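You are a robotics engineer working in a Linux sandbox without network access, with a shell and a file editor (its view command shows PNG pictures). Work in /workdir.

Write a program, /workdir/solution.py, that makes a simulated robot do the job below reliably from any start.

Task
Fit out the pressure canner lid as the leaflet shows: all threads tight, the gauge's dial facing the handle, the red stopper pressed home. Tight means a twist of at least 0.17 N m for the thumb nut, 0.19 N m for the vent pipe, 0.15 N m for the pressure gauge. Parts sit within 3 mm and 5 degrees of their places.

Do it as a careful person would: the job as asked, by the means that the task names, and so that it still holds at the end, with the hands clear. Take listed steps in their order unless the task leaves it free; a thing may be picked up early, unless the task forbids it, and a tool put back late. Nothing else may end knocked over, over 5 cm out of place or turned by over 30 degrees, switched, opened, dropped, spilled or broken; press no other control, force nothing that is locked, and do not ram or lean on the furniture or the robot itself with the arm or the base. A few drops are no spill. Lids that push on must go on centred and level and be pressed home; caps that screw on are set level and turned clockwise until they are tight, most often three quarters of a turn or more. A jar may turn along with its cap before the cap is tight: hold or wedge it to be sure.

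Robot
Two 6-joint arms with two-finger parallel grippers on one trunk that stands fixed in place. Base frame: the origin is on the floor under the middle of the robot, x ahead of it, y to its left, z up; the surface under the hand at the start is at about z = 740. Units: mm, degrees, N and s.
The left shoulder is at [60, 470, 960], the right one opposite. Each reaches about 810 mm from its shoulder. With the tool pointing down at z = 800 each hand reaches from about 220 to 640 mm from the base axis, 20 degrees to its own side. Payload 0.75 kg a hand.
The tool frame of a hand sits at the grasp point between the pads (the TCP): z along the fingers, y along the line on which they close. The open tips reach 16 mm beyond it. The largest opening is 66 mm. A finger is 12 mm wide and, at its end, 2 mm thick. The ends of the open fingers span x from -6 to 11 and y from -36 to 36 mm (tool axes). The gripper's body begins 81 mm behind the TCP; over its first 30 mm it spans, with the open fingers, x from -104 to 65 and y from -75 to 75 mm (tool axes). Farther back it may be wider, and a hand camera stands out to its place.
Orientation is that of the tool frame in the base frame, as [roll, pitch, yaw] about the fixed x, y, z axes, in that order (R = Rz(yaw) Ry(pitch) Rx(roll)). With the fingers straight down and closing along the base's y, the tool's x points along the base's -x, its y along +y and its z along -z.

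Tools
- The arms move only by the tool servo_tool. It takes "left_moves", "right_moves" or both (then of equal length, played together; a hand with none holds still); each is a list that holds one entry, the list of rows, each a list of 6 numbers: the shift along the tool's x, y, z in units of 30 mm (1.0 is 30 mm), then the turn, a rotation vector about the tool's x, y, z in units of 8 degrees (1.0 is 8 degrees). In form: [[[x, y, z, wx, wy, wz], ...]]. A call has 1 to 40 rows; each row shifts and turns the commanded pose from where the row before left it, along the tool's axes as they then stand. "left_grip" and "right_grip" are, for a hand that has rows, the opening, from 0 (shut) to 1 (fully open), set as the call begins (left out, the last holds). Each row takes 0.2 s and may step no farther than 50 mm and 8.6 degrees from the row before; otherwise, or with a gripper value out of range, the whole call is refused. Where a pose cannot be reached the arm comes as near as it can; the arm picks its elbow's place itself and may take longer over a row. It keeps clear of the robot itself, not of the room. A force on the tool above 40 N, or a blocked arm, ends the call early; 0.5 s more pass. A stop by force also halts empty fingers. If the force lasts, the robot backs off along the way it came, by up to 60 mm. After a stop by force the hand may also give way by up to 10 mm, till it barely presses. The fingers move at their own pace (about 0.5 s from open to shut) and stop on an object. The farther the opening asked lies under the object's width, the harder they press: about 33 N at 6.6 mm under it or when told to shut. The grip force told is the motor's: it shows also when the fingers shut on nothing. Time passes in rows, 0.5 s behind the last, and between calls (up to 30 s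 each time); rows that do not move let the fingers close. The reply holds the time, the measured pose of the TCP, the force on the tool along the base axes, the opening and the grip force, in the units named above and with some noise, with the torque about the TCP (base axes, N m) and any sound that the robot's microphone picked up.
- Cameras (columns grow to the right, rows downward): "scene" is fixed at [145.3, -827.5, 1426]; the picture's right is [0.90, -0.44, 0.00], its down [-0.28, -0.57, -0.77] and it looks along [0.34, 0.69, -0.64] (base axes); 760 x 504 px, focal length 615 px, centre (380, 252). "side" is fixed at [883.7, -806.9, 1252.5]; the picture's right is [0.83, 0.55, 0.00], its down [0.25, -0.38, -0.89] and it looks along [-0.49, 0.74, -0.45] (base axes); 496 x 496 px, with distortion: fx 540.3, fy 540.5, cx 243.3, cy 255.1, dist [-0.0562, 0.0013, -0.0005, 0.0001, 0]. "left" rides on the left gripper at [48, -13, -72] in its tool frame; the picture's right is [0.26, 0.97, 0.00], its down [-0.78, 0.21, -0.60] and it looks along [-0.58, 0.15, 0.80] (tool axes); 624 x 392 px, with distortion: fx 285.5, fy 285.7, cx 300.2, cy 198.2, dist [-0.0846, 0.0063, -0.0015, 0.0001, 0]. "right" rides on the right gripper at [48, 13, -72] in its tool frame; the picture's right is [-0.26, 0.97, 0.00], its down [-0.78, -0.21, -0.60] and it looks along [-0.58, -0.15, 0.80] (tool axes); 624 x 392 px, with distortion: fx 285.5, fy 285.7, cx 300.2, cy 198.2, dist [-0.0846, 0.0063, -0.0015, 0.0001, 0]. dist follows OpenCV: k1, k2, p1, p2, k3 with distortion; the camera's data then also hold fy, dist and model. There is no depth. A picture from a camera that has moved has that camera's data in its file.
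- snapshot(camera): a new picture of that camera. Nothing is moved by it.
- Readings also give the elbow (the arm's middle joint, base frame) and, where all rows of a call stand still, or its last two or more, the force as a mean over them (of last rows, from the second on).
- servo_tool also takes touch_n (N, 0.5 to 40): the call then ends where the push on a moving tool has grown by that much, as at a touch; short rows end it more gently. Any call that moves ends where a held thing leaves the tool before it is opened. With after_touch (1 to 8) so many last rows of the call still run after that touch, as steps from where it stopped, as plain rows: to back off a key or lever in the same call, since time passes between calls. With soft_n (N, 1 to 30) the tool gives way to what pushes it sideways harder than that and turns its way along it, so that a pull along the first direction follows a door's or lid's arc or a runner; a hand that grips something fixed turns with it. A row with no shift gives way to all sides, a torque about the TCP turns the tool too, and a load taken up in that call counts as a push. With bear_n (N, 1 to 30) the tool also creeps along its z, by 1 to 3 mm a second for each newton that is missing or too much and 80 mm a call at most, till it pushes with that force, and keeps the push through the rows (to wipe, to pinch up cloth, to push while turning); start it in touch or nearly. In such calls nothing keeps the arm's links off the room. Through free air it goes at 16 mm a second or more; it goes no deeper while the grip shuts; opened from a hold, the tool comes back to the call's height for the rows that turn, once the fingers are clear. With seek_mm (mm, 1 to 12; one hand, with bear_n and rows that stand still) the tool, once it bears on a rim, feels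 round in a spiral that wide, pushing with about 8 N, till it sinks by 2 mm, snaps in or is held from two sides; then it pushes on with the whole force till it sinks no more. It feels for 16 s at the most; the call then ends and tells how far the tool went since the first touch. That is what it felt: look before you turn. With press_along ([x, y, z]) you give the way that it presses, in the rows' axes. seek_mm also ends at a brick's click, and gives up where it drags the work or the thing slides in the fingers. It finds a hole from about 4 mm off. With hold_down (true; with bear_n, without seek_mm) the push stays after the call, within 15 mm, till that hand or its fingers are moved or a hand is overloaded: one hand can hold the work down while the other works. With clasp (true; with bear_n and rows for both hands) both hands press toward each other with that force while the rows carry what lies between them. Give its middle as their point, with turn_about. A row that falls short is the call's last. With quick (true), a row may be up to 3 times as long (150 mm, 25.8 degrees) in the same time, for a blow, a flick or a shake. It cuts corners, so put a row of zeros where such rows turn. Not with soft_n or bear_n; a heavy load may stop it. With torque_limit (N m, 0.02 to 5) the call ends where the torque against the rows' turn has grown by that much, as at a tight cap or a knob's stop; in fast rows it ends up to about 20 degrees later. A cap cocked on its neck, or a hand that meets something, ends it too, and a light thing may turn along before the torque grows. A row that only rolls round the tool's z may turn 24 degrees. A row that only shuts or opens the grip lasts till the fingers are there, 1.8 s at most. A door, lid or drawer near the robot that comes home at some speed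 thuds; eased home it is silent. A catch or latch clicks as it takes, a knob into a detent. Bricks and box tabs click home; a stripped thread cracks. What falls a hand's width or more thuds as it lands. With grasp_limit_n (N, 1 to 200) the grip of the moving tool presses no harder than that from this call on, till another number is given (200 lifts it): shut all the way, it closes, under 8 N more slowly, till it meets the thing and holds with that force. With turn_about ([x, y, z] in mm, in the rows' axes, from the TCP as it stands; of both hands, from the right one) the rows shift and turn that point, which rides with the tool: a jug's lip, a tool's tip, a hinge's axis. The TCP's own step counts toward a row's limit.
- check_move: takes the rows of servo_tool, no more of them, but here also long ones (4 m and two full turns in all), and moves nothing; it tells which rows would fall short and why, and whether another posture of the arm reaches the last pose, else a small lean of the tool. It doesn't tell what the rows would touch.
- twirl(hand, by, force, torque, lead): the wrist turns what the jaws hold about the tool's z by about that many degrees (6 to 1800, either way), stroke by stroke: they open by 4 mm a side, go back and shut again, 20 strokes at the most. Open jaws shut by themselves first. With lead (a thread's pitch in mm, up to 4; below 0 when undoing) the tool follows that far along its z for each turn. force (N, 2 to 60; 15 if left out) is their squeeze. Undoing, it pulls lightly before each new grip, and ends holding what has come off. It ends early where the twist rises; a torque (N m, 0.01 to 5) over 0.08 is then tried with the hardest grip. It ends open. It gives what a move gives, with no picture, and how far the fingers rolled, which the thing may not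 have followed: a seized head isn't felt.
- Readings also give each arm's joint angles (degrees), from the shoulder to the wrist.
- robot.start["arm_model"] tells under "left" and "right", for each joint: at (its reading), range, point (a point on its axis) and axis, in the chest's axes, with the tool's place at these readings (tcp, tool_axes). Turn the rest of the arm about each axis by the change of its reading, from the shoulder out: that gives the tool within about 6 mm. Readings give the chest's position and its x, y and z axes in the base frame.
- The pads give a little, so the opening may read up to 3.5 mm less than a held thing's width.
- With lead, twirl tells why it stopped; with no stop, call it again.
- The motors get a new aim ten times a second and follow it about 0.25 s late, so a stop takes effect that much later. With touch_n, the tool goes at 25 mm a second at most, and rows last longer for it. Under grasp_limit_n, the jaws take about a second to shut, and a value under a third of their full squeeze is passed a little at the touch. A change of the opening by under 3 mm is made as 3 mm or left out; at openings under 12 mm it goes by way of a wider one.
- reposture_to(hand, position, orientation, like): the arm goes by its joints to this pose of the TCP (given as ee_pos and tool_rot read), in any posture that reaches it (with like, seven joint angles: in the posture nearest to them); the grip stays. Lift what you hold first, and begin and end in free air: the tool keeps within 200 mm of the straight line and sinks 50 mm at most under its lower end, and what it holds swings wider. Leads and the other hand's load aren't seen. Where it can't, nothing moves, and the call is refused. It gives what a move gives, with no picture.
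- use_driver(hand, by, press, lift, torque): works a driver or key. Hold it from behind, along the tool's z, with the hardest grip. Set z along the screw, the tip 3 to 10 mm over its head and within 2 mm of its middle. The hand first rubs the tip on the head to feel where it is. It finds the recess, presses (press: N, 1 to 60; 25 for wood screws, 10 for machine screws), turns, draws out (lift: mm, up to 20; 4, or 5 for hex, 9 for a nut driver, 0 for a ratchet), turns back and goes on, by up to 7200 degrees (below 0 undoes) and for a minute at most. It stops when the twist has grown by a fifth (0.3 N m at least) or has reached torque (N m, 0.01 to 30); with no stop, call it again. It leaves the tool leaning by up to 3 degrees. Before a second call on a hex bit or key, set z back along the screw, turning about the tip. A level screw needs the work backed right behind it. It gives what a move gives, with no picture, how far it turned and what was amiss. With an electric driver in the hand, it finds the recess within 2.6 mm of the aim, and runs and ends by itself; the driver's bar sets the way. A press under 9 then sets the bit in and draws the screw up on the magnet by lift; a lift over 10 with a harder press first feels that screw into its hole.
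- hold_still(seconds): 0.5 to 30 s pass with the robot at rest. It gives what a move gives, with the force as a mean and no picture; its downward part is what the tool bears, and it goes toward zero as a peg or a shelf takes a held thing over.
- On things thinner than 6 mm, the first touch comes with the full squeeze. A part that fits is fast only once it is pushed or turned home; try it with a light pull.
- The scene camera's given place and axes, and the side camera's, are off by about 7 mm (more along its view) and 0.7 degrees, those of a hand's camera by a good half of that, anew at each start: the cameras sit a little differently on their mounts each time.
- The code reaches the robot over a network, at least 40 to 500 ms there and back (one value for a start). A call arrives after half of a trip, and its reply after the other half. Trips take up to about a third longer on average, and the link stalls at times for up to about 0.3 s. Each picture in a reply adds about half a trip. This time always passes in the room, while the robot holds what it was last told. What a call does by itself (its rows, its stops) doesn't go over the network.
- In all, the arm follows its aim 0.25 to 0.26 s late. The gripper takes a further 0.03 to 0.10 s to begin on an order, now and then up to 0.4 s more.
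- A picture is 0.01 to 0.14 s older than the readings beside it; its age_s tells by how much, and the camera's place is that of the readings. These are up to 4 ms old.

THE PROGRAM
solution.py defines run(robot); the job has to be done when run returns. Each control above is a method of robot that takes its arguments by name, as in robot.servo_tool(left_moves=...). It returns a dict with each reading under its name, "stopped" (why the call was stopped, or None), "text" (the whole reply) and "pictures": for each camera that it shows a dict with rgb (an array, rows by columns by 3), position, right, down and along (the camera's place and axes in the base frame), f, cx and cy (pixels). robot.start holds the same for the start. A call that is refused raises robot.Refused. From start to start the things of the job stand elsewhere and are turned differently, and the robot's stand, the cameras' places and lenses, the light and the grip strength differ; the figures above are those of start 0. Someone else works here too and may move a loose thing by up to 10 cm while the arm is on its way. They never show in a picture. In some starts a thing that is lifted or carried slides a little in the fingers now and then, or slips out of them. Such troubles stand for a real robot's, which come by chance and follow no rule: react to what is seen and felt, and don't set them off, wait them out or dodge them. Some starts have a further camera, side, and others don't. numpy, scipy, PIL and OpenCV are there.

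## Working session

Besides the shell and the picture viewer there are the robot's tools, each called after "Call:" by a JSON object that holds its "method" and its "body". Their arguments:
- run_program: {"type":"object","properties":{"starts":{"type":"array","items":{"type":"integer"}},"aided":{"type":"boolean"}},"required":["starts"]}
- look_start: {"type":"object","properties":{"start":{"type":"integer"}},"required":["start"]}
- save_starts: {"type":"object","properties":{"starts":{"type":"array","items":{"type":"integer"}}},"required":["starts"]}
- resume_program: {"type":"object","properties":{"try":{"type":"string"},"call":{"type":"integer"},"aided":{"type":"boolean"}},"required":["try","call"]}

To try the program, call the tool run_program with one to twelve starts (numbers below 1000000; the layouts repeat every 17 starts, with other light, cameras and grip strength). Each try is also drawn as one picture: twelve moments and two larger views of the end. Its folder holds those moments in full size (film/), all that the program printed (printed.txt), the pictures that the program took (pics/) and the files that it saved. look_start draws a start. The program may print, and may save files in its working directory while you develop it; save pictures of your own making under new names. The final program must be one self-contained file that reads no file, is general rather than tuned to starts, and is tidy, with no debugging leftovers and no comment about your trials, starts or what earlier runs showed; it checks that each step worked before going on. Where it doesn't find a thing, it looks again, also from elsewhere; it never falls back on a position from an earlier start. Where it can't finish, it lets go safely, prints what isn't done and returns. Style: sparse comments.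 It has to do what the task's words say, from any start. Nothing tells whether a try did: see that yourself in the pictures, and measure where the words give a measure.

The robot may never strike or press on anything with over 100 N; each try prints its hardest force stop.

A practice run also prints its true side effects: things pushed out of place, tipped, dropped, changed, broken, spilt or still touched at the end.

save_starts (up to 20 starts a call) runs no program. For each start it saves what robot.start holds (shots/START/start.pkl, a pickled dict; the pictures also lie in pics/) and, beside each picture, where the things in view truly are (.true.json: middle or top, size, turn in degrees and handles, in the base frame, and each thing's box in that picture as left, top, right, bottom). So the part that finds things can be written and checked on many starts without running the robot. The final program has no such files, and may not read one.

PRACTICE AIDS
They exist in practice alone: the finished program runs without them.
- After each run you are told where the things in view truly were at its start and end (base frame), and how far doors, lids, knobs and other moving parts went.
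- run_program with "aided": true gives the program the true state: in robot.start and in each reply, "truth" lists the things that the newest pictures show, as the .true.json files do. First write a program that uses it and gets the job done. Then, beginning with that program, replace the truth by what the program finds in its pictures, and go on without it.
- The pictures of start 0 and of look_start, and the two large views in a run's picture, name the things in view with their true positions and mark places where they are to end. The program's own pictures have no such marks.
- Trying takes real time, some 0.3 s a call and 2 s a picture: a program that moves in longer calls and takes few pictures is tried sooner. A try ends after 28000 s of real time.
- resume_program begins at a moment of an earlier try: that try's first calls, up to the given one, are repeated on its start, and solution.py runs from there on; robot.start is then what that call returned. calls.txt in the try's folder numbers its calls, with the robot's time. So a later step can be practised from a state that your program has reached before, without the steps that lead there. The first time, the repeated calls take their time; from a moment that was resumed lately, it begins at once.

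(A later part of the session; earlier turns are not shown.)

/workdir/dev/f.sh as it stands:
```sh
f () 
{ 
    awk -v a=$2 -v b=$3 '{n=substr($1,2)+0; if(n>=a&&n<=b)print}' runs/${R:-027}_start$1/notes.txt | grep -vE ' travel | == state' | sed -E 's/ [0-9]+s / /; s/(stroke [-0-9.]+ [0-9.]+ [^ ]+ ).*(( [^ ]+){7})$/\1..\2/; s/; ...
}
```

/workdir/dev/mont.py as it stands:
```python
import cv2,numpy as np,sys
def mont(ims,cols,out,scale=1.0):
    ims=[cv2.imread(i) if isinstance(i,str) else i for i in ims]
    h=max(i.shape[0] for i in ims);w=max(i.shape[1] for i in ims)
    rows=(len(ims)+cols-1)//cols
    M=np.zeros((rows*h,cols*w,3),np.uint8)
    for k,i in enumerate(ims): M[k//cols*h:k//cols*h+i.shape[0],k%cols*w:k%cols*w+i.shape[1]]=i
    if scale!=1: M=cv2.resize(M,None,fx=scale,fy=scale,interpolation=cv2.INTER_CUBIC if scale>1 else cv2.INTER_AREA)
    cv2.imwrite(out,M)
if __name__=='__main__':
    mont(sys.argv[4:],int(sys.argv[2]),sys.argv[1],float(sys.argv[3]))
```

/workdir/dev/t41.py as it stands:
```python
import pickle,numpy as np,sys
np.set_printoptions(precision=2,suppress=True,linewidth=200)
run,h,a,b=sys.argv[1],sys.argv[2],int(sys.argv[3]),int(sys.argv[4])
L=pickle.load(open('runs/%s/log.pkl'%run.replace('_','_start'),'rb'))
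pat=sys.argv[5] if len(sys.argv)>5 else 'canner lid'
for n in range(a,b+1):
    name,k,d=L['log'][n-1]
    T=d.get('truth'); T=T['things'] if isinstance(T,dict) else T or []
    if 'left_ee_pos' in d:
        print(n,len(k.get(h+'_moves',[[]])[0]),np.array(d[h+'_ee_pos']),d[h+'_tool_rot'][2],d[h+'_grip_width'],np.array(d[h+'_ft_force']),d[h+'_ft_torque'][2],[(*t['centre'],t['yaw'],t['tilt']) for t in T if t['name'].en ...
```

```bash
cd /workdir && python3 dev/t41.py 028_30 left 952 1012 stopper | grep -E '\[\(' | cut -c1-200; python3 dev/t41.py 028_30 left 1028 1072 stopper | grep -E '\[\(' | cut -c1-200; cat dev/show.py; grep -c . runs/028_start30/calls.txt
```

```text
953 11 [420.8 405.1 803.5] 30.3 38.7 [-9.   1.   1.5] 0.1 [(423.0, 405.0, 759.0, 127.0, 0)] 
954 0 [421.  404.9 803.5] 30.3 38.7 [-6.9  1.1  0.4] 0.09 [(423.0, 405.0, 759.0, 127.0, 0)] 
956 3 [419.8 405.3 787.1] 30.2 32.7 [-0.1  0.3  3.5] -0.01 [(423.0, 405.0, 759.0, 127.0, 0)] 
957 2 [421.4 405.2 786.4] 30.3 32.7 [-0.8 -0.1  3.4] -0.08 [(423.0, 405.0, 759.0, 127.0, 0)] 
958 4 [422.4 405.2 775.3] 30.3 32.7 [-2.9  1.5  3.4] 0.07 [(423.0, 405.0, 759.0, 127.0, 0)] 
959 1 [422.5 405.6 775.2] 30.2 18.7 [-3.3  1.3  3.1] 0.08 [(424.0, 404.0, 759.0, 127.0, 0)] 
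961 7 [429.8 403.4 819.3] 29.9 18.7 [ 0.9 -0.1 -6.7] -0.05 [(432.0, 402.0, 804.0, 126.0, 3)] 
963 30 [397.5  40.1 925.6] 168.0 18.7 [-8.3  5.6  4.2] 0.15 [(376.0, 19.0, 918.0, 119.0, 94)] 
964 0 [397.5  40.1 925.5] 168.0 18.7 [-8.2  5.6  4.4] 0.22 [(376.0, 19.0, 918.0, 119.0, 94)] 
966 0 [397.7  39.9 925.7] 167.9 18.7 [-6.   2.7  4.1] 0.2 [(377.0, 18.0, 918.0, 119.0, 94)] 
967 0 [397.7  39.8 925.7] 167.9 18.7 [-6.   3.2  3.1] 0.22 [(377.0, 18.0, 918.0, 119.0, 94)] 
968 0 [397.8  39.7 925.6] 167.9 18.7 [-4.5  3.3  2.8] 0.16 [(377.0, 18.0, 918.0, 118.0, 94)] 
970 0 [397.8  39.6 925.6] 167.9 18.7 [-3.6  1.6  2.6] 0.18 [(377.0, 18.0, 918.0, 118.0, 94)] 
971 0 [397.8  39.6 925.5] 167.9 18.7 [-2.7  1.7  1.8] 0.12 [(377.0, 18.0, 918.0, 118.0, 94)] 
972 0 [397.8  39.6 925.5] 167.9 18.7 [-3.2  1.8  3.1] 0.14 [(377.0, 18.0, 918.0, 118.0, 94)] 
974 0 [397.8  39.6 925.4] 167.9 18.7 [-3.3  1.1  2.8] 0.13 [(377.0, 18.0, 918.0, 118.0, 94)] 
976 0 [397.8  39.6 925.3] 167.9 18.7 [-3.1  1.6  2.2] 0.14 [(377.0, 18.0, 918.0, 118.0, 94)] 
977 0 [397.8  39.6 925.3] 167.8 18.7 [-2.5  1.8  1.4] 0.1 [(377.0, 18.0, 918.0, 118.0, 94)] 
978 0 [398.8  40.1 925.2] 168.0 18.9 [-1.8  0.9  2.2] 0.06 [(378.0, 19.0, 918.0, 116.0, 94)] 
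979 1 [398.8  40.1 925.1] 168.0 32.9 [2.5 0.3 0.9] -0.09 [(378.0, 19.0, 918.0, 115.0, 94)] 
980 8 [420.7 116.3 917.9] 168.0 32.9 [ 8.8 -3.6 -7.4] 0.22 [(378.0, 19.0, 918.0, 115.0, 94)] 
982 18 [ 246.4  443.2 1030.7] 177.9 32.9 [ 6.6 -1.4  3.3] -0.05 [(378.0, 19.0, 918.0, 115.0, 94)] 
983 0 [ 246.3  443.6 1030.7] 178.0 32.9 [ 6.1 -1.   3.5] -0.05 [(378.0, 19.0, 918.0, 115.0, 94)] 
984 0 [ 245.8  443.8 1030. ] 178.1 32.9 [ 4.  -0.5  3.2] -0.03 [(381.0, 23.0, 919.0, 174.0, 68)] 
985 0 [ 245.8  443.8 1030. ] 178.1 32.9 [ 3.8 -0.4  2.5] -0.04 [(381.0, 23.0, 919.0, 174.0, 68)] 
987 13 [413.3 121.  961.1] 179.5 38.9 [-8.2  5.1  1.5] -0.3 [(381.0, 23.0, 919.0, 174.0, 68)] 
988 0 [413.5 120.9 961.2] 179.5 38.9 [-5.4  3.4  2.2] -0.29 [(381.0, 23.0, 919.0, 174.0, 68)] 
989 14 [413.5 120.  963. ] 142.3 38.9 [ 1.5 -0.3 -6.2] -0.13 [(380.0, 23.0, 920.0, 174.0, 68)] 
991 13 [412.4 120.1 963.2] 179.2 38.9 [-3.1  1.2  2.3] 0.09 [(380.0, 23.0, 920.0, 174.0, 68)] 
992 0 [412.4 120.1 963.2] 179.2 38.9 [-2.8  2.1  2.1] 0.08 [(380.0, 23.0, 920.0, 174.0, 68)] 
993 4 [405.8  88.  950.5] 179.7 38.9 [-9.1  4.7  3. ] -0.3 [(380.0, 23.0, 920.0, 174.0, 68)] 
995 4 [400.5  65.4 943.2] 179.2 38.9 [-7.8  5.3  2.7] -0.32 [(380.0, 23.0, 921.0, 174.0, 68)] 
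997 2 [396.   52.  938.1] 179.1 32.9 [-8.   4.8  2.7] -0.26 [(380.0, 23.0, 921.0, 174.0, 68)] 
998 4 [394.7  41.4 934.3] 179.5 32.9 [-6.3  4.8  2.6] -0.29 [(380.0, 23.0, 921.0, 174.0, 68)] 
999 1 [395.1  41.2 934.5] 179.6 19.8 [-7.8  6.6  3. ] -0.03 [(380.0, 23.0, 921.0, 174.0, 67)] 
1000 0 [395.2  41.1 934.5] 179.7 19.5 [-7.3  5.1  1.2] -0.08 [(381.0, 23.0, 921.0, 174.0, 67)] 
1001 0 [395.1  40.7 934.5] 179.6 19.5 [-6.6  4.9  2.7] -0.09 [(381.0, 22.0, 921.0, 174.0, 67)] 
1003 0 [395.4  40.2 934.5] 179.6 19.5 [-5.   2.8  1.9] -0.02 [(381.0, 22.0, 921.0, 174.0, 67)] 
1004 0 [395.4  40.2 934.4] 179.6 19.5 [-4.6  3.1  2.2] -0.06 [(381.0, 22.0, 921.0, 174.0, 67)] 
1005 14 [243.4 -11.2 845. ] -161.8 19.5 [-3.9  5.4  2.5] -0.08 [(239.0, -15.0, 827.0, 121.0, 24)] 
1006 0 [243.5 -10.7 843.6] -161.8 19.5 [-4.1  7.1  2.6] -0.06 [(238.0, -14.0, 825.0, 121.0, 24)] 
1007 2 [243.5 -11.2 836.3] -161.9 19.5 [ 1.1 -2.9  3.1] -0.1 [(238.0, -14.0, 818.0, 121.0, 24)] 
1009 4 [243.2 -10.7 817.8] -162.0 20.2 [ 0.9 -2.6  3.6] -0.12 [(238.0, -14.0, 799.0, 120.0, 24)] 
1010 2 [243.5 -11.  814.8] -161.9 20.4 [-0.4  1.7  1.7] -0.06 [(238.0, -14.0, 796.0, 121.0, 24)] 
1011 2 [242.7 -10.5 814.9] -161.9 20.4 [  6.  -13.4   0.5] 0.01 [(238.0, -14.0, 797.0, 121.0, 24)] 
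1012 2 [243.5 -10.  815.2] -161.9 20.4 [ 5.3 -8.7  1. ] -0.05 [(238.0, -13.0, 797.0, 121.0, 24)] 
1028 3 [245.6 -12.1 813.1] -161.7 20.4 [ 1.1 -1.7 11.5] -0.12 [(240.0, -15.0, 795.0, 120.0, 26)] 
1029 4 [245.6 -12.2 813.1] -161.7 20.4 [ 2.1 -2.1 15.5] -0.15 [(240.0, -15.0, 795.0, 120.0, 26)] 
1030 3 [245.3 -12.3 817.3] -161.8 20.4 [ 0.5 -0.7 -0.4] 0.1 [(240.0, -16.0, 799.0, 120.0, 26)] 
1031 4 [244.1 -10.8 833.3] -161.6 20.4 [ 1.9 -3.3 -0.4] 0.09 [(239.0, -14.0, 815.0, 120.0, 26)] 
1033 4 [243.6  -9.9 818.7] -161.8 20.4 [ 1.5 -1.6  3.9] -0.1 [(238.0, -13.0, 800.0, 119.0, 26)] 
1034 2 [243.5  -9.7 815.8] -161.6 20.4 [ 0.8 -1.8  3.1] -0.16 [(238.0, -13.0, 797.0, 120.0, 26)] 
1035 2 [242.7  -9.5 814.1] -161.9 20.4 [ 3.8 -7.3 -0.5] 0.06 [(238.0, -13.0, 796.0, 119.0, 26)] 
1036 2 [242.1  -8.1 814.7] -162.0 20.4 [ 4.  -7.2 -0.2] 0.0 [(237.0, -11.0, 797.0, 119.0, 26)] 
1037 2 [242.8  -9.1 814.9] -161.8 20.4 [ 3.5 -6.2 -0.5] -0.06 [(238.0, -12.0, 797.0, 119.0, 26)] 
1038 1 [243.1  -8.9 812.2] -161.8 20.4 [-4.7 10.1  2.8] -0.14 [(238.0, -12.0, 794.0, 119.0, 26)] 
1039 1 [243.1 -10.2 811.8] -161.8 20.4 [-2.6  5.7  4.4] -0.12 [(238.0, -14.0, 794.0, 120.0, 26)] 
1040 3 [242.9 -10.4 811.5] -161.8 20.4 [ 2.9 -6.4 11.4] -0.14 [(238.0, -14.0, 793.0, 120.0, 26)] 
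1041 4 [242.5 -10.8 811.2] -161.7 20.4 [-0.3  2.5 13.9] -0.08 [(237.0, -14.0, 793.0, 120.0, 26)] 
1042 3 [242.1 -11.1 817. ] -161.9 20.4 [ 0.  -0.7 -0.2] 0.11 [(237.0, -14.0, 799.0, 119.0, 26)] 
1043 1 [242.5 -12.6 818. ] -161.8 20.4 [-4.7  8.9  3.1] 0.01 [(237.0, -16.0, 800.0, 119.0, 27)] 
1044 2 [243.5 -13.8 815.6] -161.9 20.4 [-7.1 12.   0.7] 0.14 [(238.0, -17.0, 797.0, 119.0, 27)] 
1045 2 [240.9 -10.5 813.5] -161.8 20.4 [  8.1 -14.7   0.6] -0.06 [(236.0, -13.0, 795.0, 119.0, 26)] 
1046 2 [244.9 -14.7 817.7] -162.3 20.4 [-1.5  0.8 -0.4] 0.1 [(240.0, -18.0, 799.0, 119.0, 27)] 
1047 2 [242.5 -11.5 814.1] -161.9 20.4 [ 5.  -9.  -0.1] -0.02 [(237.0, -15.0, 796.0, 119.0, 27)] 
1048 1 [242.9 -12.3 813.2] -161.9 20.4 [-6.5 11.7  2. ] -0.05 [(238.0, -15.0, 795.0, 119.0, 27)] 
1049 2 [243.5 -13.  812.8] -161.6 20.4 [ 4.  -5.7 10.5] -0.11 [(238.0, -16.0, 795.0, 120.0, 26)] 
1050 3 [243.4 -12.8 812.7] -161.6 20.4 [-3.7  7.8 11.4] 0.14 [(238.0, -16.0, 795.0, 119.0, 26)] 
1051 4 [243.4 -12.9 812.7] -162.3 20.4 [ 1.   2.7 15.8] -0.11 [(238.0, -16.0, 795.0, 119.0, 27)] 
1052 3 [244.1 -13.8 820. ] -162.6 20.4 [ 3.6 -5.6  0. ] -0.04 [(239.0, -17.0, 802.0, 119.0, 27)] 
1053 2 [246.1 -10.5 816.7] -162.0 20.4 [  8.2 -14.    0.8] -0.06 [(241.0, -14.0, 798.0, 119.0, 27)] 
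1054 2 [245.8  -9.3 814.1] -161.9 20.4 [-5.4 10.7  2. ] 0.0 [(241.0, -13.0, 796.0, 119.0, 27)] 
1055 1 [245.8  -9.7 813.9] -161.9 20.4 [-1.2  3.   3.1] -0.18 [(241.0, -13.0, 796.0, 119.0, 27)] 
1056 2 [246.4 -11.2 813.2] -161.8 20.4 [ 2.2 -3.3  7.1] -0.11 [(241.0, -14.0, 795.0, 119.0, 27)] 
1057 3 [246.2 -11.3 813.1] -161.7 20.4 [ 3.6 -4.4 12.4] -0.17 [(241.0, -15.0, 795.0, 119.0, 27)] 
1058 4 [245.9 -11.7 813.1] -162.1 20.4 [-4.3  8.7 13.1] -0.08 [(241.0, -15.0, 795.0, 119.0, 27)] 
1059 3 [245.9 -12.4 819.1] -162.2 20.4 [ 0.3 -1.1 -1.1] 0.1 [(241.0, -16.0, 801.0, 119.0, 27)] 
1060 3 [244.6 -11.1 833.4] -161.9 20.4 [ 0.5  0.  -1.5] 0.13 [(240.0, -14.0, 815.0, 119.0, 27)] 
1062 4 [242.4 -11.4 816.9] -161.7 20.4 [ 1.8 -1.6  3.2] -0.13 [(237.0, -15.0, 799.0, 119.0, 27)] 
1063 2 [242.4 -11.3 814.9] -161.6 20.4 [ 5.4 -8.  -0.6] -0.03 [(237.0, -15.0, 797.0, 119.0, 27)] 
1064 2 [242.3 -11.  814.8] -161.5 20.4 [ 4.4 -8.7 -0.1] 0.07 [(237.0, -14.0, 797.0, 119.0, 27)] 
1065 2 [242.  -11.  816.8] -161.6 20.4 [-2.9  5.8 -0.1] 0.04 [(237.0, -14.0, 799.0, 119.0, 27)] 
1066 2 [241.8 -10.3 812.3] -161.6 20.4 [-0.1  0.8  1.8] 0.04 [(237.0, -14.0, 794.0, 119.0, 27)] 
1067 1 [241.7 -10.  811. ] -161.6 20.4 [-5.   9.9  1.9] -0.03 [(236.0, -13.0, 793.0, 119.0, 27)] 
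1068 2 [242.3 -11.  811. ] -161.7 20.4 [-2.7  5.1  7.5] -0.1 [(237.0, -14.0, 793.0, 119.0, 27)] 
1069 3 [242.3 -11.  810.8] -161.7 20.4 [-2.6  4.9 13.2] 0.04 [(237.0, -14.0, 793.0, 119.0, 27)] 
1071 1 [242.1 -10.8 810.8] -161.7 20.4 [-0.5  1.1  0.2] 0.04 [(237.0, -14.0, 793.0, 119.0, 27)] 
1072 1 [241.9 -11.  811. ] -161.7 32.5 [-1.1  1.7 -1.8] 0.0 [(236.0, -13.0, 792.0, 121.0, 30)] 
# show.py run cols scale call[:half] ...   pictures with the kept overlays; half = crop about the overlay
import sys,glob,pickle,cv2,numpy as np,os
sys.path.insert(0,'/workdir/dev')
from mont import mont
run=sys.argv[1]; cols=int(sys.argv[2]); size=int(sys.argv[3]); ims=[]; cache={}
for a in sys.argv[4:]:
    if '_' in a: run=a; continue
    d=glob.glob('/workdir/runs/'+run.replace('_','_start'))[0]
    if d not in cache: cache[d]=pickle.load(open(d+'/log.pkl','rb'))
    L=cache[d]; shots=[n+1 for n,l in enumerate(L['log']) for c in l[2]['pictures']]
    pngs=[f for f in sorted(glob.glob(d+'/pics/*.png'),key=lambda f:int(os.path.basename(f).split('_')[0])) if not os.path.basename(f).startswith('000')]
    mode=a[-1] if a[-1] in 'cdnm' else ''; n=int(a.rstrip('cdnm')); k=max(i for i,s in enumerate(shots) if s<=n); n=shots[k]
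    im=cv2.imread(pngs[k]); K=[x[1] for x in L['kept'] if x[0]==n]
    if mode in('c','d','m') and K:
        u=K[0]; c=(u.min(0)+u.max(0))/2; h=max((u.max(0)-u.min(0)).max()*(0.8 if mode!='d' else 1.6),40); s=size/(2*h); w=hh=size
    else: c=np.array([312,196.]); s=size/624; w,hh=size,int(392*s)
    M=np.array([[-s,0,w/2+s*c[0]],[0,-s,hh/2+s*c[1]]]); im=cv2.warpAffine(im,M,(w,hh),flags=cv2.INTER_CUBIC)
    if mode not in('n','m'):
        for u,col in zip(K,[(255,0,255),(0,255,0),(0,200,255)]*3):
            for x in u@M[:,:2].T+M[:,2]:
                if np.abs(x).max()<5000: cv2.circle(im,tuple(np.round(x*8).astype(int).tolist()),5,col,-1,cv2.LINE_AA,3)
    cv2.putText(im,run+' #%d'%n,(3,14),0,0.5,(0,0,255),1,cv2.LINE_AA); ims.append(im)
mont(ims,cols,'/workdir/v/a.png')
1271
```

```bash
cd /workdir && python3 dev/show.py x 4 300 028_30 960c 962c 1002c 1008c 960m 962m 1002m 1008m && for r in runs/02[78]_start*; do grep -E ' hold ' $r/notes.txt | awk -v r=$r '{ if (match($0,/\] \[[-0-9. ]+\] \[[-0-9.]+ -?(1[0-9]|2[0-9]|[6-9])\.[0-9] /)) print substr(r,6), $0 }'; done | cut -c1-150
```

```text
027_start3 #1132 1775s hold regulator  0.72 [1.1 0.1 9.8] [-0.0 -0.1 0.0] [-0.1 7.5 0.0] 18.10
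027_start6 #228 439s hold thumb nut fresh 0.93 [1.0 0.1 10.3] [-1.2 0.1 -0.7] [0.1 -8.1 0.1] 23.60
027_start6 #1130 1960s hold regulator  0.70 [0.6 0.2 10.6] [-0.1 -0.0 -0.2] [-0.6 7.4 0.2] 17.90
027_start6 #1214 2103s hold weight ring  0.87 [2.9 0.1 17.6] [0.1 -0.5 0.4] [0.0 8.0 0.0] 40.70
028_start18 #334 594s hold thumb nut fresh 1.04 [1.9 0.1 13.3] [0.3 0.1 0.2] [-0.2 7.5 -0.1] 23.60
028_start30 #519 833s hold washer  1.27 [0.0 0.5 15.0] [0.0 0.2 1.1] [0.0 -16.0 -0.0] 23.80
028_start30 #568 901s hold washer  1.15 [0.5 0.5 13.6] [-0.0 0.3 0.1] [0.0 -16.0 -0.0] 23.30
028_start30 #960 1511s hold stopper fresh 1.00 [0.2 0.3 15.8] [0.6 0.3 0.3] [-0.1 -15.7 -0.0] 18.70
028_start30 #962 1514s hold stopper  1.22 [-1.1 0.1 14.6] [0.0 -0.2 -0.7] [-0.1 -16.0 -0.0] 18.70
028_start30 #986 1556s hold stopper  0.69 [2.8 0.8 7.8] [-1.2 0.8 0.2] [0.8 -16.0 0.4] 19.20
028_start30 #1002 1578s hold stopper fresh 1.12 [0.5 0.3 15.8] [0.1 0.4 0.0] [0.0 -16.1 0.0] 19.80
```

View /workdir/v/a.png

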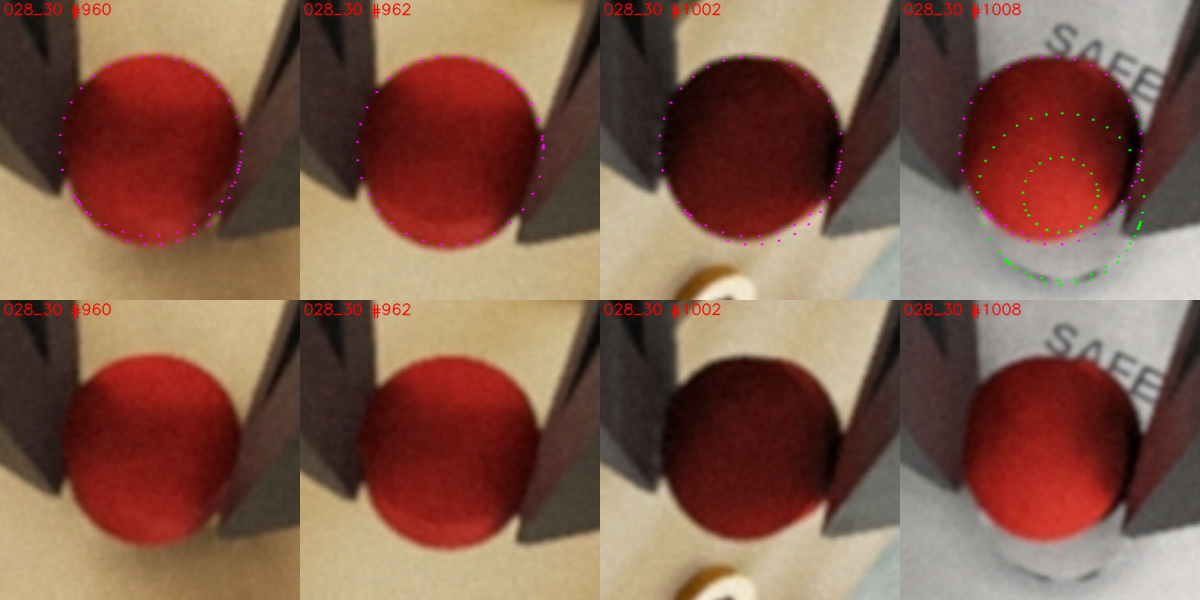

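```bash
cd /workdir && . dev/f.sh; R=028 f 30 505 640 190; python3 dev/t41.py 028_30 left 510 522 washer | cut -c1-220; python3 dev/t41.py 028_30 right 510 522 washer | cut -c1-220
```

```text
#511 insert washer of the gauge 0 [0.6 0.5 3.6] [1.1 -0.7 1.4] [1.1 -1.0 -1.1] [1.1 -1.0 -1.4] [0.9 -0.7 -2.9] [-0.1 0.6 13.2]
#517 insert washer of the gauge 1 [0.8 -0.3 4.8] [0.6 -1.0 0.5] [0.9 -0.7 -3.0] [0.9 -0.7 -3.1] [-0.1 -0.7 -10.2] [0.2 -1.0 4.9]
#518   down 42.50 [-0.1 -0.7 44.8] [-3.2 3.6 6.1]
#519 hold washer  1.27 [0.0 0.5 15.0] [0.0 0.2 1.1] [0.0 -16.0 -0.0] 23.80
#519 lid 0.70 [-0.0 -0.9 -0.5] 0.35
#519   on [-1.4 -0.2 -0.4] 15.79 -148.85
#528 lid 0.57 [0.1 0.9 0.0] 0.16
#528 EXAMINE washer of the gauge 1.52 [-0.2 -0.0 0.3] 0.34 -148.20
#528 STEP washer of the vent
#528 stage 170 22.47 22.47 [-96.6 -17.5] 1.85
#534 locate washer 1.69 1.69 [-0.1 0.4 1.2] 0.00 0.80 0.00
#534 pick washer left 1.52 (0, 0, 3) lean 0.80 0.00
#537 last look 1.78 [0.2 0.3 -0.0] 0.01
#540 shut [0.5 0.4 0.6] 23.30 25
#541 hold washer fresh 1.64 [1.2 0.3 14.0] [0.2 0.3 0.1] [-0.1 0.2 -0.0] 23.30
#543 hold washer  1.68 [1.2 0.3 14.1] [0.0 -0.0 0.1] [-0.2 -0.0 -0.0] 23.30
#543 direct left 0.28 0.29
#547 hold washer  1.52 [1.2 0.2 13.7] [-0.0 -0.0 -0.5] [-0.0 -0.0 0.0] 23.30
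#547 lid 0.66 [0.5 -0.5 -0.1] 0.34
#556 insert washer of the vent 0 [-0.4 -0.5 3.2] [-0.3 0.5 0.6] [-0.2 -0.5 -0.9] [0.4 -0.4 -1.8] [0.4 -0.4 -3.2] [-3.1 8.5 18.1]
#566 insert washer of the vent 1 [0.1 0.7 2.6] [0.1 0.4 0.7] [0.0 -0.2 -2.8] [-0.3 -0.2 -5.3] [-0.7 -0.2 -6.8] [-2.6 3.4 10.3]
#567   down 42.50 [-0.9 -0.1 44.3] [-0.9 1.0 9.7]
#568 hold washer  1.15 [0.5 0.5 13.6] [-0.0 0.3 0.1] [0.0 -16.0 -0.0] 23.30
#568 lid 0.62 [-0.5 -0.2 -0.1] 0.15
#568   on [-1.7 -0.2 -0.6] 15.97 -164.30
#579 lid 0.54 [-0.4 -0.0 -1.0] 0.07
#579 EXAMINE washer of the vent 1.49 [0.1 0.2 1.6] 0.51 -164.14
#579 STEP vent pipe
#579 stage 170 21.85 21.85 [-97.0 -18.4] 1.73
#587 locate vent pipe 1.25 1.25 [-0.2 0.1 -0.2] 105.00 104.89 105.00
#587 pick vent pipe left 9.03 (0, 0, 7.5) lean 14.89 90.00
#590 last look 1.17 [0.1 0.8 -0.0] 0.03
#594 shut [-0.0 -0.5 -0.2] 23.40 24.60
#595 hold vent pipe fresh 1.18 [-12.8 0.2 10.7] [-0.0 0.2 -0.0] [0.0 0.2 0.0] 23.40
#597 hold vent pipe  1.12 [-12.8 0.4 11.0] [-0.1 0.2 0.2] [-0.0 0.1 0.0] 23.40
#597 direct left inf 90.32
#597 hand over vent pipe left [377.3 28.0 839.8] (0, 0, 7.5) 0.00 90.32
#598 !! stopped in row 9 (left hand): the held thing left the tool 
#598 TROUBLE stopped in row 9 (left hand): the held thing left the tool
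#617 found vent pipe 1.38 [422.1 216.5 750.0] 105.00
#617 STEP vent pipe
#617 stage 144 21.71 21.71 [-97.0 -18.4] 1.73
#623 locate vent pipe 1.06 1.07 [-0.0 0.4 -0.5] 105.00 105.79 105.00
#623 pick vent pipe left 8.30 (0, 0, 7.5) lean 14.48 105.00
#626 last look 1.02 [-0.1 -0.5 -0.0] 0.44
#631 shut [-0.5 1.0 -0.4] 23.80 24.60
#632 hold vent pipe fresh 1.09 [-11.9 0.1 14.6] [-0.2 0.2 -0.1] [0.1 0.0 0.3] 23.80
#634 hold vent pipe  0.98 [-11.9 0.2 14.7] [-0.0 0.0 0.0] [0.0 0.1 0.1] 23.80
#634 direct left inf 105.37
#634 hand over vent pipe left [382.5 30.5 840.9] (0, 0, 7.5) 0.00 105.37
#637 hold vent pipe  0.82 [-12.0 0.5 14.6] [-0.1 0.4 -0.1] [-0.0 0.1 -0.1] 23.80
510 3 [377.6  46.5 811.7] 3.4 23.8 [ 1.3 -1.6 13.2] 0.01 [(358.0, 373.0, 759.0, -93.0, 0), (378.0, 44.0, 796.0, 121.0, 1)] 
511 5 [377.3  46.9 810.1] 3.4 23.8 [-0.1  0.6 13.2] 0.01 [(358.0, 373.0, 759.0, -93.0, 0), (378.0, 44.0, 795.0, 119.0, 15)] 
512 3 [377.2  47.2 815.8] 3.3 23.8 [ 0.8 -1.3 -6.4] 0.03 [(358.0, 373.0, 759.0, -93.0, 0), (377.0, 44.0, 800.0, 119.0, 15)] 
513 1 [377.2  47.1 817.8] 3.3 23.8 [ 0.2 -0.3 -5.8] 0.03 [(358.0, 373.0, 759.0, -93.0, 0), (378.0, 44.0, 802.0, 119.0, 15)] 
514 2 [377.1  46.5 813.6] 3.2 23.8 [ 1.1 -2.6  3.2] -0.05 [(358.0, 373.0, 759.0, -93.0, 0), (377.0, 44.0, 798.0, 119.0, 15)] 
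515 2 [377.4  46.8 810.1] 3.4 23.8 [ 1.9 -2.2  4.8] -0.01 [(358.0, 373.0, 759.0, -93.0, 0), (377.0, 44.0, 795.0, 119.0, 15)] 
516 2 [377.4  46.8 810. ] 3.4 23.8 [-0.9  0.2  9.8] 0.03 [(358.0, 373.0, 759.0, -93.0, 0), (377.0, 44.0, 795.0, 119.0, 15)] 
517 4 [376.4  46.8 802.9] 3.3 23.8 [ 0.2 -1.   4.9] 0.04 [(358.0, 373.0, 759.0, -93.0, 0), (377.0, 44.0, 788.0, 119.0, 15)] 
518 1 [376.4  46.8 802.4] 3.4 23.8 [-3.2  3.6  6.1] 0.0 [(358.0, 373.0, 759.0, -93.0, 0), (377.0, 44.0, 787.0, 119.0, 15)] 
520 1 [376.4  47.  802.4] 3.2 23.8 [-4.1  5.  -0.1] 0.05 [(358.0, 373.0, 759.0, -93.0, 0), (377.0, 44.0, 787.0, 119.0, 14)] 
521 1 [377.1  46.3 801.7] 3.2 36.9 [  6.9 -10.3  -1.6] 0.04 [(358.0, 373.0, 759.0, -93.0, 0), (376.0, 44.0, 784.0, 120.0, 0)] 
522 6 [377.1  46.6 845.5] 3.0 36.9 [ 3.5 -4.2 -5.3] 0.06 [(358.0, 373.0, 759.0, -93.0, 0), (376.0, 44.0, 784.0, 120.0, 0)] 
510 0 [ 248.2 -454.  1026.5] -176.5 66.0 [ 0.4  0.2 -0.2] 0.04 [(358.0, 373.0, 759.0, -93.0, 0), (378.0, 44.0, 796.0, 121.0, 1)] 
511 0 [ 248.2 -454.  1026.5] -176.5 66.0 [ 0.4 -0.3 -0.2] 0.0 [(358.0, 373.0, 759.0, -93.0, 0), (378.0, 44.0, 795.0, 119.0, 15)] 
512 0 [ 248.2 -454.1 1026.5] -176.5 66.0 [-0.3 -0.4 -0.2] -0.03 [(358.0, 373.0, 759.0, -93.0, 0), (377.0, 44.0, 800.0, 119.0, 15)] 
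513 0 [ 248.2 -454.  1026.5] -176.5 66.0 [0.3 0.  0.2] -0.01 [(358.0, 373.0, 759.0, -93.0, 0), (378.0, 44.0, 802.0, 119.0, 15)] 
514 0 [ 248.2 -454.1 1026.5] -176.5 66.0 [ 0.2 -0.1  1. ] 0.0 [(358.0, 373.0, 759.0, -93.0, 0), (377.0, 44.0, 798.0, 119.0, 15)] 
515 0 [ 248.2 -454.1 1026.5] -176.5 66.0 [0.2 0.3 0.6] -0.02 [(358.0, 373.0, 759.0, -93.0, 0), (377.0, 44.0, 795.0, 119.0, 15)] 
516 0 [ 248.2 -454.1 1026.5] -176.5 66.0 [0.7 0.4 0.4] -0.02 [(358.0, 373.0, 759.0, -93.0, 0), (377.0, 44.0, 795.0, 119.0, 15)] 
517 0 [ 248.2 -454.  1026.5] -176.5 66.0 [-0.3 -0.5 -0.2] 0.01 [(358.0, 373.0, 759.0, -93.0, 0), (377.0, 44.0, 788.0, 119.0, 15)] 
518 0 [ 248.2 -454.  1026.5] -176.5 66.0 [0.7 0.4 0.5] 0.01 [(358.0, 373.0, 759.0, -93.0, 0), (377.0, 44.0, 787.0, 119.0, 15)] 
520 0 [ 248.2 -454.1 1026.5] -176.5 66.0 [-0.4  0.5  0.3] -0.01 [(358.0, 373.0, 759.0, -93.0, 0), (377.0, 44.0, 787.0, 119.0, 14)] 
521 0 [ 248.2 -454.1 1026.5] -176.5 66.0 [-0.7  0.8  0.2] 0.02 [(358.0, 373.0, 759.0, -93.0, 0), (376.0, 44.0, 784.0, 120.0, 0)] 
522 0 [ 248.2 -454.1 1026.5] -176.5 66.0 [-0.7  0.2  0.1] -0.01 [(358.0, 373.0, 759.0, -93.0, 0), (376.0, 44.0, 784.0, 120.0, 0)] 
```

```bash
cd /workdir && for r in runs/02[378]_start*; do grep -E 'hold stopper' $r/notes.txt | awk -v r=$r '{print substr(r,6), $0 }'; done | cut -c1-150 | head -70; python3 dev/show.py x 4 300 028_30 975m 981m 986m 996m 975c 981c 986c 996c
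```

```text
023_start0 #1109 1826s hold stopper fresh 1.08 [2.6 -0.1 13.1] [0.3 -0.1 0.2] [-0.1 -0.5 0.0] 18.60
023_start0 #1111 1829s hold stopper  1.11 [2.6 -0.1 13.1] [0.0 0.0 0.1] [-0.1 0.0 0.0] 18.60
023_start0 #1115 1835s hold stopper  1.03 [2.6 -0.1 13.1] [-0.0 0.0 -0.0] [-0.0 -0.0 0.0] 18.60
023_start0 #1124 1845s hold stopper  0.95 [2.6 -0.1 13.1] [0.0 -0.0 0.0] [0.1 -0.1 -0.0] 19.60
023_start1 #1056 1632s hold stopper fresh 0.94 [-0.1 -0.0 14.4] [-0.7 -0.0 -0.4] [0.0 -1.5 0.0] 18.70
023_start1 #1058 1634s hold stopper  0.93 [-0.2 0.1 14.3] [-0.0 0.1 -0.1] [0.0 -0.1 -0.0] 18.70
023_start1 #1062 1641s hold stopper  1.08 [-0.1 -0.0 14.4] [0.0 -0.1 0.1] [0.1 -0.1 0.0] 18.70
023_start1 #1071 1650s hold stopper  0.95 [-0.1 0.1 14.4] [-0.0 0.2 -0.0] [0.1 -0.1 -0.1] 19.20
023_start11 #1704 2651s hold stopper fresh 0.97 [3.0 0.2 17.1] [-0.2 0.2 -0.1] [-0.1 -0.9 0.0] 18.70
023_start11 #1706 2654s hold stopper  1.02 [3.0 0.2 17.1] [0.0 0.0 0.0] [0.0 -0.1 -0.0] 18.70
023_start11 #1709 2662s hold stopper  0.94 [2.9 0.1 17.3] [-0.1 -0.0 0.2] [0.2 0.0 -0.1] 18.70
023_start11 #1726 2687s hold stopper fresh 1.39 [3.2 0.6 6.8] [-0.3 0.6 -0.2] [0.3 -0.8 0.2] 19.10
023_start11 #1731 2701s hold stopper  1.40 [3.2 0.8 6.8] [0.0 0.2 -0.0] [-0.1 -0.1 0.0] 18.70
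023_start11 #1747 2727s hold stopper fresh 0.78 [3.6 0.4 14.6] [-0.3 0.3 -0.2] [-0.3 -0.5 0.2] 18.70
023_start11 #1752 2737s hold stopper  0.81 [3.6 0.5 14.6] [0.0 0.1 -0.0] [0.2 -0.0 -0.1] 18.70
023_start11 #1768 2762s hold stopper fresh 1.40 [3.3 0.8 7.2] [1.0 0.7 0.6] [0.6 -0.5 0.1] 19.10
023_start11 #1773 2776s hold stopper  1.36 [3.3 1.1 7.2] [-0.0 0.2 -0.0] [0.3 0.0 0.1] 18.70
023_start11 #1790 2802s hold stopper fresh 0.86 [3.0 0.4 13.9] [-0.6 0.4 -0.3] [-0.0 0.9 0.0] 18.70
023_start11 #1796 2819s hold stopper  0.88 [3.0 0.2 13.9] [-0.0 -0.2 -0.0] [0.0 -0.1 0.0] 18.70
023_start11 #1806 2832s hold stopper  0.76 [3.1 0.2 14.1] [0.1 -0.0 0.1] [-0.2 -0.1 0.1] 19.50
023_start5 #2213 3362s hold stopper fresh 1.01 [1.1 0.1 14.4] [0.1 0.1 0.0] [-0.0 -0.1 -0.0] 18.60
023_start5 #2215 3364s hold stopper  1.15 [1.1 0.2 14.5] [-0.0 0.1 0.0] [0.0 -0.0 -0.0] 18.60
023_start5 #2219 3370s hold stopper  0.96 [1.1 0.1 14.3] [-0.0 -0.0 -0.1] [0.1 -0.0 0.0] 18.60
023_start5 #2239 3392s hold stopper  1.15 [1.1 0.3 14.3] [-0.0 0.1 -0.0] [-0.1 -0.1 -0.0] 19.40
027_start10 #968 1883s hold stopper fresh 0.91 [2.8 0.1 14.9] [-0.6 0.1 -0.3] [-0.0 -1.3 0.0] 18.70
027_start10 #970 1886s hold stopper  0.99 [2.8 0.2 14.9] [0.0 0.1 0.0] [-0.2 -0.1 0.1] 18.70
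027_start10 #974 1895s hold stopper  0.93 [2.7 0.2 14.9] [-0.0 0.0 -0.0] [-0.2 -0.1 0.1] 18.70
027_start10 #984 1909s hold stopper  0.95 [2.8 0.1 15.0] [0.1 -0.1 0.1] [-0.0 -0.1 0.0] 19.50
027_start12 #1478 2301s hold stopper fresh 1.03 [1.4 0.2 16.3] [-0.3 0.2 -0.2] [-0.0 -0.5 0.0] 18.60
027_start12 #1480 2304s hold stopper  1.14 [1.4 0.3 16.0] [0.0 0.1 -0.2] [-0.0 -0.0 -0.0] 18.60
027_start12 #1484 2315s hold stopper  1.03 [1.4 0.3 16.2] [0.0 -0.0 0.1] [-0.0 -0.0 -0.0] 18.60
027_start12 #1490 2322s hold stopper  0.95 [1.4 0.3 16.1] [0.0 -0.1 -0.1] [0.0 -0.0 -0.0] 19.50
027_start2 #1077 1763s hold stopper fresh 1.13 [2.1 0.1 15.2] [-0.0 0.1 -0.0] [-0.2 -1.1 0.0] 18.60
027_start2 #1079 1766s hold stopper  1.01 [2.0 0.1 15.1] [-0.0 0.0 -0.1] [0.0 -0.0 -0.0] 18.60
027_start2 #1083 1774s hold stopper  0.98 [2.1 0.3 15.3] [0.0 0.2 0.2] [0.0 0.0 -0.0] 18.60
027_start2 #1093 1786s hold stopper  1.18 [2.1 0.3 15.3] [-0.0 -0.1 -0.0] [0.0 -0.0 0.0] 19.50
027_start3 #1056 1659s hold stopper fresh 1.02 [1.7 0.0 15.9] [-0.0 0.0 -0.0] [-0.0 -0.9 0.0] 18.50
027_start3 #1058 1662s hold stopper  0.98 [1.7 0.0 15.8] [-0.0 -0.0 -0.0] [-0.0 -0.0 0.0] 18.50
027_start3 #1062 1670s hold stopper  0.95 [1.7 0.0 15.9] [-0.0 0.0 0.0] [0.0 0.0 -0.0] 18.50
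027_start3 #1069 1678s hold stopper  0.94 [1.7 0.1 15.8] [-0.0 0.0 -0.0] [-0.0 -0.0 0.0] 19.20
027_start4 #920 1471s hold stopper fresh 0.95 [1.6 0.3 14.1] [-0.2 0.3 -0.1] [-0.0 -0.1 0.0] 18.80
027_start4 #922 1474s hold stopper  1.08 [1.6 0.5 13.9] [0.0 0.2 -0.1] [-0.0 -0.0 -0.0] 18.80
027_start4 #926 1480s hold stopper  0.99 [1.6 0.5 13.9] [0.0 0.0 -0.1] [-0.0 -0.0 -0.0] 18.80
027_start4 #936 1490s hold stopper  1.07 [1.6 0.4 13.9] [0.0 -0.1 0.0] [-0.1 -0.0 -0.0] 19.40
027_start6 #1019 1770s hold stopper fresh 0.98 [1.3 0.0 16.0] [-0.2 0.0 -0.1] [0.0 -0.1 0.0] 18.60
027_start6 #1021 1773s hold stopper  1.16 [1.3 0.1 16.0] [-0.0 0.0 0.0] [0.1 -0.1 -0.0] 18.60
027_start6 #1025 1780s hold stopper  1.04 [1.3 -0.0 16.0] [-0.0 -0.1 0.0] [0.0 -0.1 0.0] 18.60
027_start6 #1035 1792s hold stopper  1.11 [1.3 0.0 16.0] [0.0 0.1 -0.0] [-0.1 -0.0 -0.0] 19.40
027_start8 #1112 2195s hold stopper fresh 1.00 [1.7 0.3 16.3] [-0.3 0.3 -0.2] [-0.2 -0.7 0.0] 18.40
027_start8 #1114 2198s hold stopper  1.12 [1.7 0.4 16.3] [0.0 0.1 0.0] [-0.0 -0.1 -0.0] 18.40
027_start8 #1118 2207s hold stopper  1.05 [1.7 0.5 16.3] [-0.0 0.1 -0.0] [-0.0 -0.0 0.0] 18.40
027_start8 #1128 2224s hold stopper  1.19 [1.8 0.3 16.4] [0.0 -0.1 0.1] [-0.2 -0.2 0.1] 19.40
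027_start9 #1236 1974s hold stopper fresh 1.04 [2.5 0.4 15.6] [-0.1 0.4 -0.1] [-0.2 -1.8 0.0] 18.70
027_start9 #1238 1977s hold stopper  1.13 [2.4 0.4 15.6] [-0.0 0.0 -0.1] [0.1 -0.2 -0.0] 18.70
027_start9 #1242 1983s hold stopper  1.17 [2.4 0.5 15.7] [0.0 0.0 0.1] [-0.1 -0.1 0.0] 18.70
027_start9 #1252 1994s hold stopper  1.05 [2.4 0.5 15.7] [0.0 -0.0 0.0] [-0.3 -0.2 0.1] 19.40
028_start17 #1019 1573s hold stopper fresh 0.95 [2.5 0.1 13.9] [-0.4 0.1 -0.2] [-0.2 -1.8 0.1] 18.60
028_start17 #1021 1575s hold stopper  1.01 [2.5 0.2 13.9] [-0.0 0.1 -0.0] [-0.2 -0.1 0.1] 18.60
028_start17 #1025 1582s hold stopper  0.92 [2.5 0.2 13.9] [-0.0 0.0 -0.0] [-0.3 -0.1 0.1] 18.60
028_start17 #1035 1593s hold stopper  0.92 [2.5 0.2 14.0] [0.1 -0.0 0.1] [-0.1 -0.1 0.1] 19.40
028_start18 #1079 1778s hold stopper fresh 1.11 [0.4 0.3 14.9] [-0.0 0.3 -0.0] [0.0 -0.4 -0.0] 18.60
028_start18 #1081 1781s hold stopper  1.24 [0.4 0.4 14.9] [-0.0 0.1 -0.0] [-0.1 -0.1 -0.0] 18.60
028_start18 #1085 1791s hold stopper  1.25 [0.3 0.4 15.1] [-0.1 -0.0 0.2] [-0.0 -0.0 0.0] 18.60
028_start18 #1092 1799s hold stopper  1.24 [0.4 0.3 14.9] [0.1 -0.1 -0.2] [0.0 -0.0 -0.0] 19.40
028_start22 #944 1594s hold stopper fresh 1.02 [2.3 0.1 14.7] [-0.3 0.1 -0.2] [0.0 -0.9 -0.0] 18.50
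028_start22 #946 1597s hold stopper  1.15 [2.3 0.1 14.7] [0.0 0.0 0.0] [0.0 -0.1 -0.0] 18.50
028_start22 #950 1603s hold stopper  1.10 [2.3 0.0 14.7] [0.0 -0.0 0.0] [-0.1 -0.1 0.0] 18.50
028_start22 #960 1615s hold stopper  1.16 [2.3 0.1 14.8] [0.0 0.0 0.1] [-0.2 -0.1 0.0] 19.50
028_start24 #941 1438s hold stopper fresh 0.96 [5.3 0.1 16.9] [-0.1 0.1 -0.1] [-0.0 -1.0 0.0] 18.40
028_start24 #943 1440s hold stopper  1.25 [5.0 0.2 17.2] [-0.2 0.1 0.2] [-0.0 -0.2 0.0] 18.40
```

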